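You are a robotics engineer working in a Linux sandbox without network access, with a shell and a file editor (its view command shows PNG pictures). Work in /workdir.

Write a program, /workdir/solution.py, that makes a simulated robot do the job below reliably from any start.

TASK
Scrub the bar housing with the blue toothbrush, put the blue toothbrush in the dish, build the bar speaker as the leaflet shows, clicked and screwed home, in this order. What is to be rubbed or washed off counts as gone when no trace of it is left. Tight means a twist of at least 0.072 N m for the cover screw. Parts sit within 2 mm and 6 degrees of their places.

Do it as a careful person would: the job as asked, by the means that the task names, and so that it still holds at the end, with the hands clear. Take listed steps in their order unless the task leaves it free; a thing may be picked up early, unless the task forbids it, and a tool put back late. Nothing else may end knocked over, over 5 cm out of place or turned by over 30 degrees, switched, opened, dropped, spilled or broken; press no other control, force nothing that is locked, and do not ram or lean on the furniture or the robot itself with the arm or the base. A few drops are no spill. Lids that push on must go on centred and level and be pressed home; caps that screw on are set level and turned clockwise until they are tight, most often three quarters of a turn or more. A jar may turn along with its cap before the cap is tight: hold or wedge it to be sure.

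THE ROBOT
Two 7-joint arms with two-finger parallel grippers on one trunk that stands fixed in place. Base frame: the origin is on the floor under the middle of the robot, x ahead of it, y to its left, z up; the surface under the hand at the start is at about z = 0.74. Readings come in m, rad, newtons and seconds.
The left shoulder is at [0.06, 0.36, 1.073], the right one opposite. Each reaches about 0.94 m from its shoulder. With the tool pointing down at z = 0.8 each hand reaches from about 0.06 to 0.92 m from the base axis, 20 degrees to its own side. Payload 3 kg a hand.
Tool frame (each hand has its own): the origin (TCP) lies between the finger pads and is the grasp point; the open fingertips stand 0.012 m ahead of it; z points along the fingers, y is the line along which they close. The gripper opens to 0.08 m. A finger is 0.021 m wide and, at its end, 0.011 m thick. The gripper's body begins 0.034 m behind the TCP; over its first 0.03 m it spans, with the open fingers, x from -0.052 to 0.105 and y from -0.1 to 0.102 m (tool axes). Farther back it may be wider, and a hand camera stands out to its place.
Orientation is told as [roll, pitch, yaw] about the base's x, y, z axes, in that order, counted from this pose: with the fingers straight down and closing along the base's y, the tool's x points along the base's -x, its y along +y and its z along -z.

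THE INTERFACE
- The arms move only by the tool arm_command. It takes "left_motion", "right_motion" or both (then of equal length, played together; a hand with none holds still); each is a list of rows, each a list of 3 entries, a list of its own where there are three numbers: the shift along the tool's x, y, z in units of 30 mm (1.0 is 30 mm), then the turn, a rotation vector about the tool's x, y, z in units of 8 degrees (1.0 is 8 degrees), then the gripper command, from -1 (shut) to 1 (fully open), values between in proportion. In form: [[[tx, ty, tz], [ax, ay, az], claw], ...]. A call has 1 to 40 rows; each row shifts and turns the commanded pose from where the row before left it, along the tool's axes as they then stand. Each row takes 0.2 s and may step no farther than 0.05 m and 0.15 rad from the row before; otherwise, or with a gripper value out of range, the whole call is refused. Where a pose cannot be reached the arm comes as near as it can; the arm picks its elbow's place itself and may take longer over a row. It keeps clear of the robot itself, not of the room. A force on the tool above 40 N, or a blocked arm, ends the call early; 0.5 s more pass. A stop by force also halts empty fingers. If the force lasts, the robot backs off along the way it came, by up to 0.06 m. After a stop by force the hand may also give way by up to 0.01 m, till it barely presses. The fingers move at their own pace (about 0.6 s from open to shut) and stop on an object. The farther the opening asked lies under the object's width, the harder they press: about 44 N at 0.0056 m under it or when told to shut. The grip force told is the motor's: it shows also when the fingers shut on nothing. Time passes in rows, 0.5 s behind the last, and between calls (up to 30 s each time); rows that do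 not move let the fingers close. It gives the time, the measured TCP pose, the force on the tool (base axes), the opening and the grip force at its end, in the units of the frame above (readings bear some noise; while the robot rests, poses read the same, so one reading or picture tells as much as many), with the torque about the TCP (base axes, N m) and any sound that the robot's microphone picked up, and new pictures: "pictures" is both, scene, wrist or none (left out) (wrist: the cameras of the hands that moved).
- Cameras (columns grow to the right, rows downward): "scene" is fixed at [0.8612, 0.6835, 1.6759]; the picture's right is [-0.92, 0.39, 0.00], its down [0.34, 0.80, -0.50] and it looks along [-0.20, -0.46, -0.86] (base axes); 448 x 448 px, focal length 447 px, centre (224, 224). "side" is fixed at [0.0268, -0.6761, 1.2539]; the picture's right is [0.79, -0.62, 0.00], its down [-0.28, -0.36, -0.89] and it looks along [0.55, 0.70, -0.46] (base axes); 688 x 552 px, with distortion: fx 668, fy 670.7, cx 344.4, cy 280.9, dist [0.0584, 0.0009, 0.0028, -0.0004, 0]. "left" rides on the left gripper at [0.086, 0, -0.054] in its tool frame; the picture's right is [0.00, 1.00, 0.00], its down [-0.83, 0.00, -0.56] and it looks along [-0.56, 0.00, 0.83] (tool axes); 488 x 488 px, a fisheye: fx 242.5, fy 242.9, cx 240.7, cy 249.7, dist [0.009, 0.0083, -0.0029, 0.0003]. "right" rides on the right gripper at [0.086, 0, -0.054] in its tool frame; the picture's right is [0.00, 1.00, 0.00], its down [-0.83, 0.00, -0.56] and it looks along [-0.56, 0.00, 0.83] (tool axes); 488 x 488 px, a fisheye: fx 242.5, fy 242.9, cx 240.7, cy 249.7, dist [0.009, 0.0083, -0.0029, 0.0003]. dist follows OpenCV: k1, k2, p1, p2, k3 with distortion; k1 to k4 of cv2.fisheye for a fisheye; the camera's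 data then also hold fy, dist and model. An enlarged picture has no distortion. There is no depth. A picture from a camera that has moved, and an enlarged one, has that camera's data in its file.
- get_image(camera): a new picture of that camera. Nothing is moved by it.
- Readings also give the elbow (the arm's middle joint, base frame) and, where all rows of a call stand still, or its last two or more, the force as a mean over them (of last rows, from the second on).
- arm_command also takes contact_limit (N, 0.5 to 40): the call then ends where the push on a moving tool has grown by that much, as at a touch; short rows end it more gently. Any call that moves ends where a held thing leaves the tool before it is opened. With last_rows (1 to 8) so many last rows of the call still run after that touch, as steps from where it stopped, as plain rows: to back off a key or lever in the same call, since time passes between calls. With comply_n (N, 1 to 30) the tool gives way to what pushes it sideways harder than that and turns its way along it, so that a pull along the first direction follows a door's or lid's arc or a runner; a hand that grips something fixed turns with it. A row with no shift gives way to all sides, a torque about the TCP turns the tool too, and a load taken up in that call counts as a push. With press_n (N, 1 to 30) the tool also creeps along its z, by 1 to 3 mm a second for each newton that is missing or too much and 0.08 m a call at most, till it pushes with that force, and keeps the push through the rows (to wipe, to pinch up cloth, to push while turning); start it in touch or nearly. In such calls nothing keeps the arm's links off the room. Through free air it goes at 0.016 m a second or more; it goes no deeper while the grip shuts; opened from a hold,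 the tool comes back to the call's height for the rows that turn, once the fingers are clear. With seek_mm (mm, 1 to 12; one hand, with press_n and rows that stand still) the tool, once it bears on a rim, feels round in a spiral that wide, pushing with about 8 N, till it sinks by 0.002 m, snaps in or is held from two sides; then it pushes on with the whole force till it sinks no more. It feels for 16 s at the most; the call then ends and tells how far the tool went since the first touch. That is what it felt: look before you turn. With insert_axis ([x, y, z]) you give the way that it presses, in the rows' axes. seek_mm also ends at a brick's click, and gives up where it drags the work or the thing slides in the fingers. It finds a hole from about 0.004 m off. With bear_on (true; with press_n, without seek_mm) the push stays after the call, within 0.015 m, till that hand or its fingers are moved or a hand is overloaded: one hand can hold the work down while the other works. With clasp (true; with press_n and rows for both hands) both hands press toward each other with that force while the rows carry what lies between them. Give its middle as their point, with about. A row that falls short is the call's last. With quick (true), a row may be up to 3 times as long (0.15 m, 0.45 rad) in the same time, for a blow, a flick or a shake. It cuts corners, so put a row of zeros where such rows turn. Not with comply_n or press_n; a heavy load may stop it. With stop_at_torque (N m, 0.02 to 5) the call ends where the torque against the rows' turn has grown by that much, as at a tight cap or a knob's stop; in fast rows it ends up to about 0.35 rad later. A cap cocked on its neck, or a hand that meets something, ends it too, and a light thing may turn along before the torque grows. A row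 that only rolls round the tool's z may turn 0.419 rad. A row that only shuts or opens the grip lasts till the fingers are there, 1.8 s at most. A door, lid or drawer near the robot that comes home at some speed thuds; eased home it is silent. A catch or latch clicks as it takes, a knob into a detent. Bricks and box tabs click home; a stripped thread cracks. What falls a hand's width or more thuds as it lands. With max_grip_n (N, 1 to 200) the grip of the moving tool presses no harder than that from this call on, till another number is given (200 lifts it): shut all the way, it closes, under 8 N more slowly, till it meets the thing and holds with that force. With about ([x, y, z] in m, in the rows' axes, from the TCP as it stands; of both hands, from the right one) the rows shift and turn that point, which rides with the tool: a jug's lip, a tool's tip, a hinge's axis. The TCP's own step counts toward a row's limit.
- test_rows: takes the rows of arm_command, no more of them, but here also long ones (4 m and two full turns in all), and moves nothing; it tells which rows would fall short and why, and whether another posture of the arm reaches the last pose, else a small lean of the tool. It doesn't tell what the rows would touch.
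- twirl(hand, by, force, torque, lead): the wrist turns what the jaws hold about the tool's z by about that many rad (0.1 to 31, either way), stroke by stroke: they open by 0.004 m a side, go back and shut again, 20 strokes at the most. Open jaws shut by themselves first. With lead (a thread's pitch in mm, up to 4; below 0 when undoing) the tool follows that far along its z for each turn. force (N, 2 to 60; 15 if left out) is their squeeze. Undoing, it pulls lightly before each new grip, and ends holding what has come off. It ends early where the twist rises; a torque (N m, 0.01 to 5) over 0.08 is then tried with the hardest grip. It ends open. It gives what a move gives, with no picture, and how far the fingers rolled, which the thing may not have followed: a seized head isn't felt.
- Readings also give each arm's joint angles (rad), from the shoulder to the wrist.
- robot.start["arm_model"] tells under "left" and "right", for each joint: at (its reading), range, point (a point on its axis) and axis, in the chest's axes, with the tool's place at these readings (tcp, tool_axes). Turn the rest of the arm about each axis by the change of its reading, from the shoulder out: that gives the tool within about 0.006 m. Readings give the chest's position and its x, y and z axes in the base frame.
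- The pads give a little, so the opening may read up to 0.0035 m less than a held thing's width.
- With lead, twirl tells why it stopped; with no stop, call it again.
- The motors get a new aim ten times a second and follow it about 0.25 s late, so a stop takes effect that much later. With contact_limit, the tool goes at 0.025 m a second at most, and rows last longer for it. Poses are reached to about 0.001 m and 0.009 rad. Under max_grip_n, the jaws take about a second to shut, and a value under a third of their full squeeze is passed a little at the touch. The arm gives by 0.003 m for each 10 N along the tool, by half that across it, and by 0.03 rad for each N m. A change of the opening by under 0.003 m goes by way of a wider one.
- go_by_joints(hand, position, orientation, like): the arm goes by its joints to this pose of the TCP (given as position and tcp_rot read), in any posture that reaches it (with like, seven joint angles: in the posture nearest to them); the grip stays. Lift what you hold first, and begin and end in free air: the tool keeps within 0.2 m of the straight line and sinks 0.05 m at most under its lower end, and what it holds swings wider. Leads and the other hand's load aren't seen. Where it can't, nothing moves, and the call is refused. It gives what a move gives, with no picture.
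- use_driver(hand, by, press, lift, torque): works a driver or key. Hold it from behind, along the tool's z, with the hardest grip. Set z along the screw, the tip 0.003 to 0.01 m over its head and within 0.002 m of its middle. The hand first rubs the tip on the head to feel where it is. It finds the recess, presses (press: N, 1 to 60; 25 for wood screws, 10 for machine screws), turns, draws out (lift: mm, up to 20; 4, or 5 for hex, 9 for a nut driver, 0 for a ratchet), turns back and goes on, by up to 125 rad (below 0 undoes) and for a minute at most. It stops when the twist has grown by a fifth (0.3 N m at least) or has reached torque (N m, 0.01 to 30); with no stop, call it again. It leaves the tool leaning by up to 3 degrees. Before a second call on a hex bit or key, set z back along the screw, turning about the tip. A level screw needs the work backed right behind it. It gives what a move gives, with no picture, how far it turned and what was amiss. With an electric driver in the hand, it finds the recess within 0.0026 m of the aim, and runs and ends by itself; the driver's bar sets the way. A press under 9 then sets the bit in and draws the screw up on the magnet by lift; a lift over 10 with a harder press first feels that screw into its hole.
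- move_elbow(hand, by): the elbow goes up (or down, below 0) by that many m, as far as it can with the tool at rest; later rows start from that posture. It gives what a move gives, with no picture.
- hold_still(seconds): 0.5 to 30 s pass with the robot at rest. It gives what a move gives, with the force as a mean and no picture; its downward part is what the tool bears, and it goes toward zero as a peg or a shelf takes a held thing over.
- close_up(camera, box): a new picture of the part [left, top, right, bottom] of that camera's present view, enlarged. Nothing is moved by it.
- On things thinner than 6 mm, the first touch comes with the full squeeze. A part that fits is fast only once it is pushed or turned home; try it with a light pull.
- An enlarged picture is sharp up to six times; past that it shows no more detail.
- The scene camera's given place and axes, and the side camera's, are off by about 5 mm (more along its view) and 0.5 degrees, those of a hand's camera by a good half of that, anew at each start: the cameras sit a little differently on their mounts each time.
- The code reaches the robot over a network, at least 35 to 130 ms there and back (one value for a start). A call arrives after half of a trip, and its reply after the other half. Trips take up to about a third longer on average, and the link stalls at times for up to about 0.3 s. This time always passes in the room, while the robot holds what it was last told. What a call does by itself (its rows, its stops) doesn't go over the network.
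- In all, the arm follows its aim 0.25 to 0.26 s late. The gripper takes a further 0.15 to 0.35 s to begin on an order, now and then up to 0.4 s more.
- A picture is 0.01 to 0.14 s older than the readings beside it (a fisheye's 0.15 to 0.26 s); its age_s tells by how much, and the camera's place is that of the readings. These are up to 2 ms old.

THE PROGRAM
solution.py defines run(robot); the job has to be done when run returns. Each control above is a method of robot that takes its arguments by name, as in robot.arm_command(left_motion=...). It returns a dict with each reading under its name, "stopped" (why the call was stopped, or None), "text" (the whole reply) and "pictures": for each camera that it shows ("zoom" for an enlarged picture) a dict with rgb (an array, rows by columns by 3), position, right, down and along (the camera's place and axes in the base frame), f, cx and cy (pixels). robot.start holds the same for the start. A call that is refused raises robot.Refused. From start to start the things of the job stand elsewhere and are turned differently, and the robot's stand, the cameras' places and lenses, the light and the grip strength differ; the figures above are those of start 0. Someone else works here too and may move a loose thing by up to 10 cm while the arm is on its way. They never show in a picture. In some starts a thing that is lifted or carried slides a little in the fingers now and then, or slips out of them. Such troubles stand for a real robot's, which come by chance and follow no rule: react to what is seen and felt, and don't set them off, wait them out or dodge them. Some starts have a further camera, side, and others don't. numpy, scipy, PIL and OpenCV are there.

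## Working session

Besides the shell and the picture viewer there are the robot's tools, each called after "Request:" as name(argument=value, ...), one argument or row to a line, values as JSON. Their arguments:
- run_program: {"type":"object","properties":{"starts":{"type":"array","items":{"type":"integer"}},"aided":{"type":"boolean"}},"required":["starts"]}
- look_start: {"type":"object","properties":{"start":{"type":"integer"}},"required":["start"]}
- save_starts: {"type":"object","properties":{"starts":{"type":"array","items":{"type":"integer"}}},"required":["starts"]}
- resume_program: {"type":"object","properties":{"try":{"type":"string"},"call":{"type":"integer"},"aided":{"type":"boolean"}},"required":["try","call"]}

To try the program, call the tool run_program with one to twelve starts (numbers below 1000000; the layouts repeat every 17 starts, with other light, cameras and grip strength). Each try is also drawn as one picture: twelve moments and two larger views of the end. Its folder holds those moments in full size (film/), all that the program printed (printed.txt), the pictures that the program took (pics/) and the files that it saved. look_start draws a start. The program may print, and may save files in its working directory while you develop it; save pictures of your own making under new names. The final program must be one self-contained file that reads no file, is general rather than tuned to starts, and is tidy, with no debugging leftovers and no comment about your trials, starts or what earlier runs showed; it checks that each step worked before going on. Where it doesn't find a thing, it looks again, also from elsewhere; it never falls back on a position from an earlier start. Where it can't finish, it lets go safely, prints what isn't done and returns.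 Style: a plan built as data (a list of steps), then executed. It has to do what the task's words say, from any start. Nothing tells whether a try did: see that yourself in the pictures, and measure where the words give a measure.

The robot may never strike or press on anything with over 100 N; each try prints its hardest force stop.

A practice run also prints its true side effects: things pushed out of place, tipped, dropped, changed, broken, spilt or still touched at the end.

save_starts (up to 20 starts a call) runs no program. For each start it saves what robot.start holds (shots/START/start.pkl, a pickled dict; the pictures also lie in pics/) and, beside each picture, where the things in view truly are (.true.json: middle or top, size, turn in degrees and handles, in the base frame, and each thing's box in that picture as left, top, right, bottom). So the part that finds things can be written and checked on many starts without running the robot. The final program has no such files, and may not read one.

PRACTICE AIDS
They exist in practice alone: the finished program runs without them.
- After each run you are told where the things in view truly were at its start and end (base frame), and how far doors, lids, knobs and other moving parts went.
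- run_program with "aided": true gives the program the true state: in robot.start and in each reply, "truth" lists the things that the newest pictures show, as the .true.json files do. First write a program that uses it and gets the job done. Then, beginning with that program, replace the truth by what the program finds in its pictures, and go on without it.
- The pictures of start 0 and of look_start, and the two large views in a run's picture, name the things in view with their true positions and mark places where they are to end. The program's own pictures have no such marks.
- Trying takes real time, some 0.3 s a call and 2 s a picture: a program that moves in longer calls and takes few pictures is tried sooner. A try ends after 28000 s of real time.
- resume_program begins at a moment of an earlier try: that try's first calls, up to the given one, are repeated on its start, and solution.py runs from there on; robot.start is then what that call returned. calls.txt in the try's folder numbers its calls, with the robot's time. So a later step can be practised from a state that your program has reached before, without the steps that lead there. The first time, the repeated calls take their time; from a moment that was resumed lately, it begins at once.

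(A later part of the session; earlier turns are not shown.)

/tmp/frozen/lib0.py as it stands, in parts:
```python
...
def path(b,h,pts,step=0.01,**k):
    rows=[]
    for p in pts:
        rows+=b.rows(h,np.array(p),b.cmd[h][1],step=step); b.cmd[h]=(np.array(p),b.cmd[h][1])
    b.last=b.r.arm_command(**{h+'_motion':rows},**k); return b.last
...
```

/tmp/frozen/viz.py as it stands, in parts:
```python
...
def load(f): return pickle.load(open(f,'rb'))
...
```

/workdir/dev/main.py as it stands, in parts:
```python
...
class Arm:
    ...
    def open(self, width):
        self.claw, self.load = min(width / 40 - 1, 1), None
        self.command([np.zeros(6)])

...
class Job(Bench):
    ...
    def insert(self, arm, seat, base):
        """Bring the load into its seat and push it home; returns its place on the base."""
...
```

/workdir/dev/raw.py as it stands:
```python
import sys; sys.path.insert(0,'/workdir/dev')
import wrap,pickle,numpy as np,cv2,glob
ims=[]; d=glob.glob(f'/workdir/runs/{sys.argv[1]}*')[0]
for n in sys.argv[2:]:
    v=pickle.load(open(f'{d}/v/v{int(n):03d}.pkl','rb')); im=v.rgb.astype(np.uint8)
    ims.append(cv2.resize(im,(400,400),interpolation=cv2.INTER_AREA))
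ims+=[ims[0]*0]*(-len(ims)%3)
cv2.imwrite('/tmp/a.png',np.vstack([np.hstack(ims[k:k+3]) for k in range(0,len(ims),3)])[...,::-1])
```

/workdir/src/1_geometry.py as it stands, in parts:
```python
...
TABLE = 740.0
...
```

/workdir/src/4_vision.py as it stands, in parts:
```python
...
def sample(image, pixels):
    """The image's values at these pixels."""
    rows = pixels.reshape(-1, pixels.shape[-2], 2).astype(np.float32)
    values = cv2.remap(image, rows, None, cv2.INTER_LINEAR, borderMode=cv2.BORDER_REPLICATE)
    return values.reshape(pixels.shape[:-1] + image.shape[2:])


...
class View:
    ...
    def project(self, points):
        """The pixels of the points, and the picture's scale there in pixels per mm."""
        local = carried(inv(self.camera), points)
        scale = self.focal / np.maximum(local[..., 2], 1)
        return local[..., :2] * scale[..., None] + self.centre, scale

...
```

```bash
cd /workdir; grep -v "hol r\|hol l\|pic v\| \. arm\| \. go_" runs/067_start31/log.txt | awk '/STEP 19 /{f=1} f' | grep -v "fit cover\|fit tool\|fit electric" | cut -c1-150 | head -100; grep -h "search blue plug" runs/0[45]*/log.txt runs/06[0-5]*/log.txt runs/067_start2[05]/log.txt | grep -o "| \[[^|]*q[0-9.]*" | awk '{print $NF}' | sort | uniq -c | awk '{printf "%s:%s ",$2,$1}'
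```

```text
 102  223  738 STEP 19 fit the screw
 106  236  753   search screw | [ 820.5 -318.     0.     0.     0.     0. ] e0.81 c0.79 q0.70 v029
 106  236  755   grasp screw right none
 106  236  755   grasp screw left none
 109  247  768   grasp screw right none
 109  247  768   grasp screw left none
 115  260  783   grasp electric driver right [  0.   0. 191.   0.  -0.  90.] open 51 cost 2.5
 125  276  804   grasp screw right none
 125  276  805   grasp screw left none
 138  300  853   search screw | [ 822.5 -309.9    2.5   78.7   -0.   177.3] e0.47 c0.81 q0.36 | [ 769.6 -261.9    2.5   79.     0.    90.3] e0.16 c0.4
 138  300  854   grasp screw right none
 138  300  855   grasp screw left none
 151  326  898   search screw | [ 823.1 -295.7    2.5   79.    -0.   174.9] e0.40 c0.80 q0.31 | [ 825.  -285.2    9.1    0.     0.     0. ] e0.33 c0.6
 151  326  899   grasp screw right none
 151  326  900   grasp screw left none
 164  351  942   search screw | [ 812.1 -286.4    2.5   79.     0.  -173.9] e0.61 c0.69 q0.41 | [ 770.3 -257.     2.5   79.    -0.    -0.7] e0.17 c0.4
 164  351  944   grasp screw right none
 164  351  944   grasp screw left none
 177  378  985   search screw | [ 815.  -263.7    2.5   79.     0.  -157.5] e0.51 c0.83 q0.40 | [ 824.7 -247.6    2.5   79.    -0.   148.6] e0.17 c0.2
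 177  378  986   grasp screw right none
 177  378  987   grasp screw left none
 190  403 1029   search screw | [ 806.8 -258.2    2.5   79.    -0.  -128.2] e0.50 c0.73 q0.34 | [ 830.5 -247.7    2.5   79.    -0.  -179.8] e0.18 c0.3
 190  403 1030   grasp screw right none
 190  403 1031   grasp screw left none
 203  429 1081   search screw | [ 790.9 -239.6    2.5   79.     0.  -107.8] e0.47 c0.82 q0.36 | [ 829.5 -248.3    2.5   79.1    0.   179.8] e0.23 c0.2
 203  429 1083   grasp screw right none
 203  429 1084   grasp screw left none
 216  455 1131   search screw | [ 789.5 -224.5    2.5   79.    -0.  -156. ] e0.50 c0.82 q0.29 | [ 793.2 -217.8   16.     0.     0.     0. ] e0.22 c0.8
 219  466 1149   search screw | [ 623.2 -364.4    0.     0.     0.     0. ] e0.70 c0.85 q0.62 v055
 219  466 1149   grasp screw right [-0.  -0.  20.8  0.   0.  45. ] open 19 cost 0.0
 232  496 1186   grasp screw right [-3.  -1.8 20.8  0.  -0.  30. ] open 19 cost 1.1
 236  503 1193   fit screw [ 623.6 -364.3    0.    -0.    -0.     0. ] d [ 0.4  0.1  0.  -0.  -0.  -0. ] e0.67 c0.75 o1.00 n1066  v055 v057
 245  515 1206   fit screw [ 529.5 -210.    59.1   -0.1   -0.5  -30. ] d [ 0.6 -0.1  0.1 -0.2 -0.4 -0. ] e0.77 c0.57 o1.00 n317  v058
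 259  533 1226   fit screw [ 527.1 -211.9   33.3   -0.1    0.1  -30. ] d [ 0.4  0.4 -0.5 -0.1  0.2  0. ] e0.76 c0.88 o1.00 n691  v059 v060
 259  533 1226   sits True [ 0.4  0.4 -0.5 -0.1  0.2  0. ] clicked False
 259  533 1226 STEP 20 fit the screw
 262  539 1234   search screw | [ 633.3 -319.7    0.     0.    -0.    -0. ] e0.81 c0.88 q0.74 v061
 262  539 1235   grasp screw right [ -3.4   0.9  20.8   0.    0.  -15. ] open 19 cost 1.2
 266  548 1243   fit screw [ 633.9 -320.3   -0.    -0.    -0.     0. ] d [ 0.5 -0.6 -0.  -0.  -0.  -0. ] e0.67 c0.80 o1.00 n1221  v061 v062
 275  563 1257   fit screw [527.4 148.5  55.   -0.7   0.1  14.7] d [-0.1 -0.2 -0.  -0.4 -0.2 -0.1] e0.84 c0.67 o1.00 n307  v063
 288  580 1277   fit screw [525.5 149.9  33.5  -0.    0.2  15.2] d [ 0.4  0.6 -0.3 -0.1  0.2 -0. ] e0.73 c0.85 o1.00 n681  v064 v065
 288  580 1277   sits True [ 0.4  0.6 -0.3 -0.1  0.2 -0. ] clicked False
 288  580 1277 STEP 21 fit the screw
 291  588 1287   search screw | [ 660.4 -493.7    0.     0.    -0.    -0. ] e0.86 c0.78 q0.73 v066
 291  588 1288   grasp screw right [ 3.   1.7 20.8  0.  -0.  30. ] open 19 cost 1.1
 295  597 1295   fit screw [ 661.  -493.1    0.    -0.    -0.     0. ] d [ 0.6  0.6  0.  -0.  -0.  -0. ] e0.65 c0.74 o1.00 n1281  v066 v067
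 298  602 1298 SETBACK a finger met something beside the screw
 301  607 1306   search screw | [ 660.2 -493.     0.     0.    -0.    -0. ] e0.78 c0.80 q0.67 v068
 301  607 1306   grasp screw right [ 3.5  0.  20.8  0.  -0.   0. ] open 19 cost 1.1
 305  616 1313   fit screw [ 660.9 -493.7    0.    -0.    -0.     0. ] d [ 0.7 -0.7  0.  -0.  -0.  -0. ] e0.66 c0.71 o1.00 n1270  v068 v069
 314  630 1326   fit screw [ 604.2 -212.4   57.8    0.1   -0.1    0.4] d [ 0.2 -0.   0.   0.3 -0.   0.1] e0.71 c0.66 o1.00 n322  v070
 327  648 1346   fit screw [ 603.2 -212.1   33.3   -0.1   -0.     0. ] d [ 0.5  0.4 -0.5 -0.1 -0.  -0. ] e0.83 c0.80 o1.00 n680  v071 v072
 327  648 1346   sits True [ 0.5  0.4 -0.5 -0.1 -0.  -0. ] clicked False
 327  648 1346 STEP 22 fit the screw
 359  722 1438   search screw | [ 788.3 -223.4    2.5   79.    -0.  -150.1] e0.34 c0.60 q0.17 | [809.4 179.8   2.5  78.9   0.  -86.8] e0.35 c0.38 q0.1
 362  744 1456   search screw | [ 789.4 -224.7    5.1   87.6   -0.5 -156.2] e0.66 c0.69 q0.37 | [ 795.5 -226.7   18.5   79.4    0.  -146.4] e0.44 c0.8
 362  744 1457   grasp screw right none
 362  744 1458   grasp screw left none
 365  757 1470   grasp screw right none
 365  757 1471   grasp screw left none
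 371  768 1486   grasp electric driver right [  0.   0. 191.   0.  -0.  90.] open 51 cost 2.7
 380  782 1508   grasp screw right none
 380  782 1508   grasp screw left none
 393  803 1562   search screw | [ 789.2 -224.5    2.5   79.2   -0.  -155.2] e0.53 c0.81 q0.31 | [ 792.9 -218.6   16.     0.     0.     0. ] e0.22 c0.9
 393  803 1563   grasp screw right none
 393  803 1564   grasp screw left none
 406  829 1627   search screw | [ 789.4 -224.5    2.5   79.2   -0.  -155.5] e0.54 c0.82 q0.31 | [ 793.6 -222.6   18.5   79.     0.  -147.1] e0.34 c0.7
 406  829 1628   grasp screw right none
 406  829 1628   grasp screw left none
 419  858 1692   search screw | [ 789.3 -224.7    2.5   79.    -0.  -156.1] e0.58 c0.84 q0.34 | [ 784.  -213.1   18.5   79.1    0.    91.3] e0.33 c0.8
 419  858 1693   grasp screw right none
 419  858 1693   grasp screw left none
 432  888 1756   search screw | [ 789.4 -224.6    2.5   79.    -0.  -155.7] e0.57 c0.84 q0.34 | [ 796.  -213.4   18.5   79.    -0.   -32.5] e0.29 c0.8
 432  888 1757   grasp screw right none
 432  888 1758   grasp screw left none
 445  918 1820   search screw | [ 789.4 -224.5    2.5   79.    -0.  -155.7] e0.57 c0.86 q0.34 | [ 793.8 -222.7   18.5   79.1    0.  -145.9] e0.38 c0.7
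 445  918 1821   grasp screw right none
 445  918 1822   grasp screw left none
 458  946 1882   search screw | [ 789.4 -224.4    2.5   79.    -0.  -156.4] e0.56 c0.86 q0.34 | [ 797.6 -214.3   18.5   79.     0.   -29. ] e0.30 c0.8
 458  946 1882   grasp screw right none
 458  946 1883   grasp screw left none
 471  975 1943   search screw | [ 789.3 -224.6    2.5   79.2   -0.  -155.5] e0.59 c0.85 q0.35 | [ 793.7 -222.7   18.5   79.2    0.  -144.4] e0.39 c0.7
 471  975 1944   grasp screw right none
 471  975 1944   grasp screw left none
 484 1004 2003   search screw | [ 789.1 -224.7    2.5   79.2   -0.1 -156.1] e0.59 c0.84 q0.35 | [ 784.8 -212.    18.5   79.    -0.    58.2] e0.28 c0.8
 484 1004 2004   grasp screw right none
 484 1004 2005   grasp screw left none
q0.04:1 q0.06:5 q0.07:4 q0.09:2 q0.12:4 q0.14:2 q0.15:1 q0.16:3 q0.17:2 q0.18:3 q0.20:4 q0.22:1 q0.23:1 q0.27:1 q0.28:3 q0.31:1 q0.34:1 q0.36:1 q0.38:1 q0.39:1 q0.40:2 q0.42:1 q0.44:1 q0.47:2 q0.49:2 q0.50:2 q0.51:3 q0.52:3 q0.54:3 q0.55:4 q0.57:2 q0.58:3 q0.59:1 q0.60:2 q0.61:2 q0.62:3 q0.63:1 q0.64:1 q0.65:1 q0.66:1 q0.67:2 q0.70:1 q0.71:1 q0.72:1 q0.74:1 q0.75:1 q0.77:2 q0.78:3 q0.80:1 q0.82:1 
```

```bash
cd /workdir; awk '($1>=191 && $1<=216)||($1>=381 && $1<=406)' runs/067_start31/log.txt | grep -v "hol r\|hol l" | cut -c1-150; python3 dev/raw.py 067_start31 48 51 54 $(grep "pic v" runs/067_start31/log.txt | awk '$1>=386 && $1<=393 {print substr($5,2)}')
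```

```text
 191  412 1045    . arm r 4 [ 807.  -265.2  279.4] [ 0.3  0.6 90.1] F [ 0.4 -0.2 -3.1] o42.0 q4,43,6 
 192  415 1051    . arm r 13 conta=6 [ 813.4 -265.2  216.9] [ 0.3  0.6 90.1] F [-1.3  0.3 -4. ] o42.0 q4,47,6 
 194  417 1055   pic v049 right
 196  418 1059   pic v050 right
 196  418 1059   fit electric driver [ 812.7 -265.4   26.2    0.1    0.3    0.1] d [ 0.1  0.4  0.   0.1 -0.   0.1] e0.79 c0.58 o1.00 n2817  v049 v050
 197  420 1061    . arm r 2 [ 812.4 -264.3  217.3] [ 0.3  0.6 89.7] F [-0.8 -0.2 -2.7] o42.0 q4,46,6 
 198  421 1063    . arm r 6 conta=3 [ 810.5 -264.8  192.2] [ 0.3  0.6 89.7] F [-0.3  0.2 -3.5] o42.0 q4,47,6 
 199  424 1067    . arm r 8 conta=4 [ 792.6 -241.6  193.1] [ 0.2  0.6 89.7] F [-0.3  1.1 -3.1] o42.0 q5,43,6 
 200  425 1069    . arm r 2 [ 794.2 -244.   221.8] [ 0.3  0.6 89.6] F [-0.2 -0.2 -3. ] o42.0 q5,42,6 
 201  427 1074    . arm r 7 [ 788.2 -156.5  248.1] [ 0.1  7.9 89.8] F [-0.4  0.  -4.2] o42.0 q15,46,5 
 203  429 1078   pic v051 right
 203  429 1081   search screw | [ 790.9 -239.6    2.5   79.     0.  -107.8] e0.47 c0.82 q0.36 | [ 829.5 -248.3    2.5   79.1    0.   179.8] e0.23 c0.2
 203  429 1083   grasp screw right none
 203  429 1084   grasp screw left none
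 204  438 1096    . arm r 7 [ 784.8 -248.6  269.3] [ 0.1  0.9 44.8] F [-0.1 -0.3 -2. ] o42.0 q9,38,-0 
 205  441 1100    . arm r 11 conta=6 [ 786.4 -247.8  220.3] [ 0.1  0.9 44.9] F [ 0.3 -0.1 -4. ] o42.0 q9,40,-0 
 207  442 1103   pic v052 right
 209  444 1106   pic v053 right
 209  444 1107   fit electric driver [ 785.7 -248.5   29.4   -0.1    0.   -45. ] d [ 0.3  0.1  0.   0.  -0.1  0.1] e0.78 c0.59 o1.00 n2818  v052 v053
 210  445 1108    . arm r 2 [ 786.8 -248.9  220.3] [ 0.1  0.9 44.9] F [-0.2 -0.6 -3.9] o42.0 q9,41,-0 
 211  447 1111    . arm r 7 conta=3 [ 788.3 -250.   194.2] [ 0.1  0.9 44.9] F [ 0.3 -0.8 -3.5] o42.0 q9,42,-0 
 212  450 1114    . arm r 8 conta=4 [ 782.7 -218.8  194.5] [ 0.1  0.9 44.9] F [-0.4 -0.3 -3.2] o42.0 q11,42,0 
 213  451 1116    . arm r 2 [ 783.6 -224.6  224.8] [ 0.1  0.9 44.9] F [-0.7  0.  -3.5] o42.0 q10,41,0 
 214  454 1120    . arm r 10 [ 780.9 -134.6  245.2] [ 0.2  8.1 89.6] F [-0.4  0.3 -3.1] o42.0 q16,47,6 
 216  455 1123   pic v054 right
 216  455 1131   search screw | [ 789.5 -224.5    2.5   79.    -0.  -156. ] e0.50 c0.82 q0.29 | [ 793.2 -217.8   16.     0.     0.     0. ] e0.22 c0.8
 381  789 1525    . arm r 9 [ 790.4 -232.7  229.4] [ 0.1  0.5 89.6] F [ 0.2  0.  -3.2] o42.0 q2,41,11 
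 382  790 1527    . arm r 2 conta=6 [ 791.9 -231.2  222. ] [ 0.1  0.5 89.6] F [ 0.4  0.6 -3.3] o42.0 q3,42,11 
 384  792 1532   pic v088 right
 386  793 1536   pic v089 right
 386  793 1537   fit electric driver [ 791.2 -230.6   30.5    0.     0.2   -0.5] d [-0.3  1.6  0.1  0.3  0.1 -0.1] e0.79 c0.58 o1.00 n2715  v088 v089
 387  795 1539    . arm r 2 [ 792.  -232.6  221.7] [ 0.1  0.5 89.6] F [-0.9  0.3 -3.8] o42.0 q3,42,11 
 388  796 1542    . arm r 7 conta=3 [ 792.9 -231.4  208. ] [ 0.1  0.6 90.1] F [-1.1 -0.8 -2.6] o42.0 q3,43,11 TOUCH
 389  798 1546    . arm r 8 conta=4 [ 783.9 -204.5  207.2] [-0.1  0.7 90. ] F [ 0.7  0.3 -3.8] o42.0 q4,42,11 
 390  800 1548    . arm r 2 [ 784.7 -209.7  237.4] [ 0.   0.7 90. ] F [-0.4 -0.2 -2.6] o42.0 q4,41,11 
 391  801 1552    . arm r 4 [ 758.6 -119.9  247.5] [  0.1   8.2 104.8] F [ 0.5 -0.6 -3.6] o42.0 q13,41,12 
 393  803 1556   pic v090 right
 393  803 1562   search screw | [ 789.2 -224.5    2.5   79.2   -0.  -155.2] e0.53 c0.81 q0.31 | [ 792.9 -218.6   16.     0.     0.     0. ] e0.22 c0.9
 393  803 1563   grasp screw right none
 393  803 1564   grasp screw left none
 394  815 1587    . arm r 5 [ 789.6 -231.5  232.4] [-0.3  0.7 89.9] F [-0.1 -0.2 -3.3] o42.0 q2,41,11 
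 395  816 1589    . arm r 3 conta=6 [ 791.2 -233.1  220.9] [-0.3  0.6 89.9] F [-0.5 -0.7 -3.4] o42.0 q2,42,11 
 397  818 1594   pic v091 right
 399  819 1600   pic v092 right
 399  819 1600   fit electric driver [ 792.  -232.6   29.4   -0.    -0.2   -0.3] d [ 0.2 -0.1  0.  -0.  -0.  -0.1] e0.77 c0.57 o1.00 n2777  v091 v092
 400  821 1602    . arm r 2 [ 791.1 -233.   220.8] [-0.3  0.6 89.9] F [-0.5  0.1 -3.3] o42.0 q2,42,11 
 401  822 1606    . arm r 7 conta=3 [ 790.8 -233.   208. ] [-0.2  0.6 89.9] F [ 0.1 -0.3 -1.2] o42.0 q2,43,11 TOUCH
 402  824 1610    . arm r 8 conta=4 [ 782.4 -205.3  208.6] [-0.3  0.6 89.9] F [-0.2  0.4 -3.6] o42.0 q4,42,11 
 403  826 1612    . arm r 2 [ 783.2 -210.3  236.7] [-0.2  0.6 89.9] F [-0.4 -0.5 -3.4] o42.0 q4,40,12 
 404  827 1615    . arm r 4 [ 758.1 -117.3  249.7] [ -0.3   8.2 105.1] F [ 0.   0.4 -3.2] o42.0 q12,41,12 
 406  829 1620   pic v093 right
 406  829 1627   search screw | [ 789.4 -224.5    2.5   79.2   -0.  -155.5] e0.54 c0.82 q0.31 | [ 793.6 -222.6   18.5   79.     0.  -147.1] e0.34 c0.7
 406  829 1628   grasp screw right none
 406  829 1628   grasp screw left none
```

View /tmp/a.png

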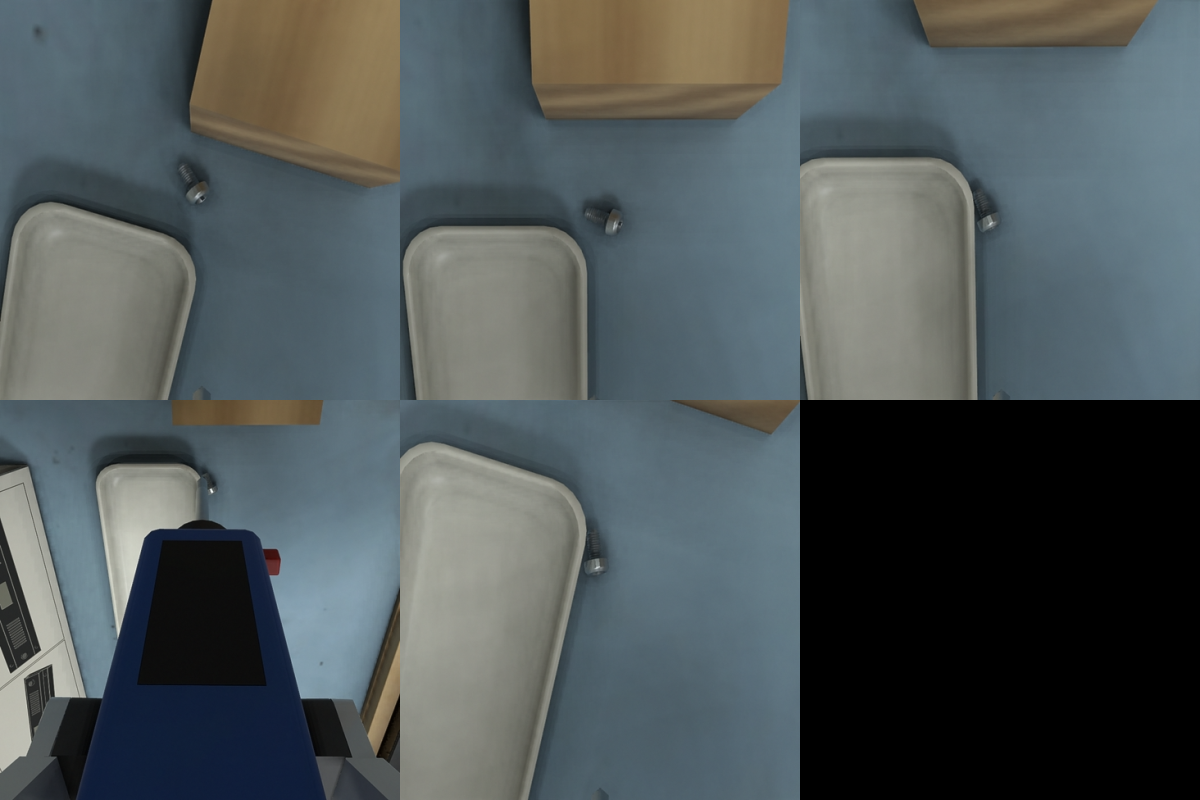

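```bash
cd /workdir; cp -r src dev/src_ctx15a; cat > /tmp/t1.py <<'E'
import sys; sys.path.insert(0,'/workdir/dev')
import wrap; from wrap import *
np.set_printoptions(precision=2)
for d,n,p in [('067_start26',81,(521.2,-415.1,7.8)),('067_start26',82,(521.2,-415.1,7.8)),('067_start26',84,(521.2,-415.1,7.8)),('067_start26',87,(521.2,-415.1,7.8)),('067_start26',90,(521.2,-415.1,7.8)),('067_start26',60,(703,-123,7.8)),('067_start26',79,(539,-483,7.8))]:
    v=pickle.load(open(f'/workdir/runs/{d}/v/v{n:03d}.pkl','rb')); px=v.project(np.array([p])+(0,0,TABLE))[0]
    print(n,sample(v.tint,px[:,None])[0,0])
E
OMP_NUM_THREADS=1 python3 /tmp/t1.py; sed -n 1,182p src/1_geometry.py | grep -A14 "^def block\|^class Grid"; cat src/3_relief.py | sed -n 1,53p
```

```text
81 [ 0.33 -0.54  0.08]
82 [ 0.2  -0.15 -1.26]
84 [ 0.34 -0.56 -0.31]
87 [ 0.33 -0.5   0.41]
90 [ 0.33 -0.53  0.16]
60 [ 0.17 -0.28  0.64]
79 [-0.4   0.57 -0.9 ]
def block(half, heights, colour, at=(0, 0), corner=0, lined=True):
    return Solid(np.vstack([oblong(half, z, at, corner) for z in heights]), colour, lined)


def pillow(half, heights, rounding, colour):
    """A block with all its edges rounded."""
    angles = np.radians([0, 28, 56, 84])
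    return Solid(np.vstack([oblong(np.subtract(half, rounding - corner), z, corner=corner)
                            for corner, sag in zip(rounding * np.cos(angles), rounding * (1 - np.sin(angles)))
                            for z in (heights[0] + sag, heights[1] - sag)]), colour)


def line(points, facing=UP):
    """A line drawn on a surface."""
    return np.array([[a, b, facing, facing] for a, b in zip(points[:-1], points[1:])], float)
# ---------------------------------------------------------------------------------------------------------------------
# The bench seen from above

class Grid:
    """Square cells over a level rectangle: rows run along x, columns along y."""

    def __init__(self, low, high, cell):
        self.low, self.cell = np.array(low[:2], float), cell
        self.size = tuple(np.ceil((np.array(high[:2]) - self.low) / cell).astype(int) + 1)

    def places(self, z=0.0):
        x, y = (np.indices(self.size) * self.cell) + self.low[:, None, None]
        return np.stack([x, y, np.broadcast_to(z, self.size)], -1)

    def index(self, points):
        cells = np.clip(np.rint((points[..., :2] - self.low) / self.cell), 0, np.subtract(self.size, 1)).astype(int)
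        return cells[..., 0], cells[..., 1]

    def disc(self, radius):
        steps = np.arange(-int(radius / self.cell), int(radius / self.cell) + 1) * self.cell
        return (np.hypot(*np.meshgrid(steps, steps)) <= radius + 0.2 * self.cell).astype(np.uint8)


class Relief:
    """The heights and colours of the bodies' upper sides. What stays above it can come and go vertically."""

    def __init__(self, bodies, grid, ground=TABLE):
        self.grid, self.widened = grid, {}
        self.heights, self.colours = np.full(grid.size, ground, np.float32), np.zeros(grid.size, "U6")
        places = grid.places()
        for body in bodies:
            for solid in body.shape.solids:
                rows, columns = grid.index(carried(body.pose, solid.corners))
                window = np.s_[rows.min():rows.max() + 1, columns.min():columns.max() + 1]
                planes = solid.planes @ inv(body.pose)
                steep = np.where(np.abs(planes[:, 2]) < 1e-4, 1e-4, planes[:, 2])
                levels = -(places[window][..., :2] @ planes[:, :2].T + planes[:, 3]) / steep
                top = levels[..., steep > 0].min(-1)
                higher = (top >= levels[..., steep < 0].max(-1)) & (top > self.heights[window])
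                self.heights[window][higher], self.colours[window][higher] = top[higher], solid.colour or ""

    def under(self, points, margin=0.0):
        """The greatest height within the margin of each point."""
        if margin not in self.widened:
            self.widened[margin] = cv2.dilate(self.heights, self.grid.disc(margin))
        return self.widened[margin][self.grid.index(points)]

    def headroom(self, points, margin=0.0):
        return (points[..., 2] - self.under(points, margin)).min(-1)


def around(point, half, cell):
    return Grid(np.subtract(point[:2], half), np.add(point[:2], half), cell)
```

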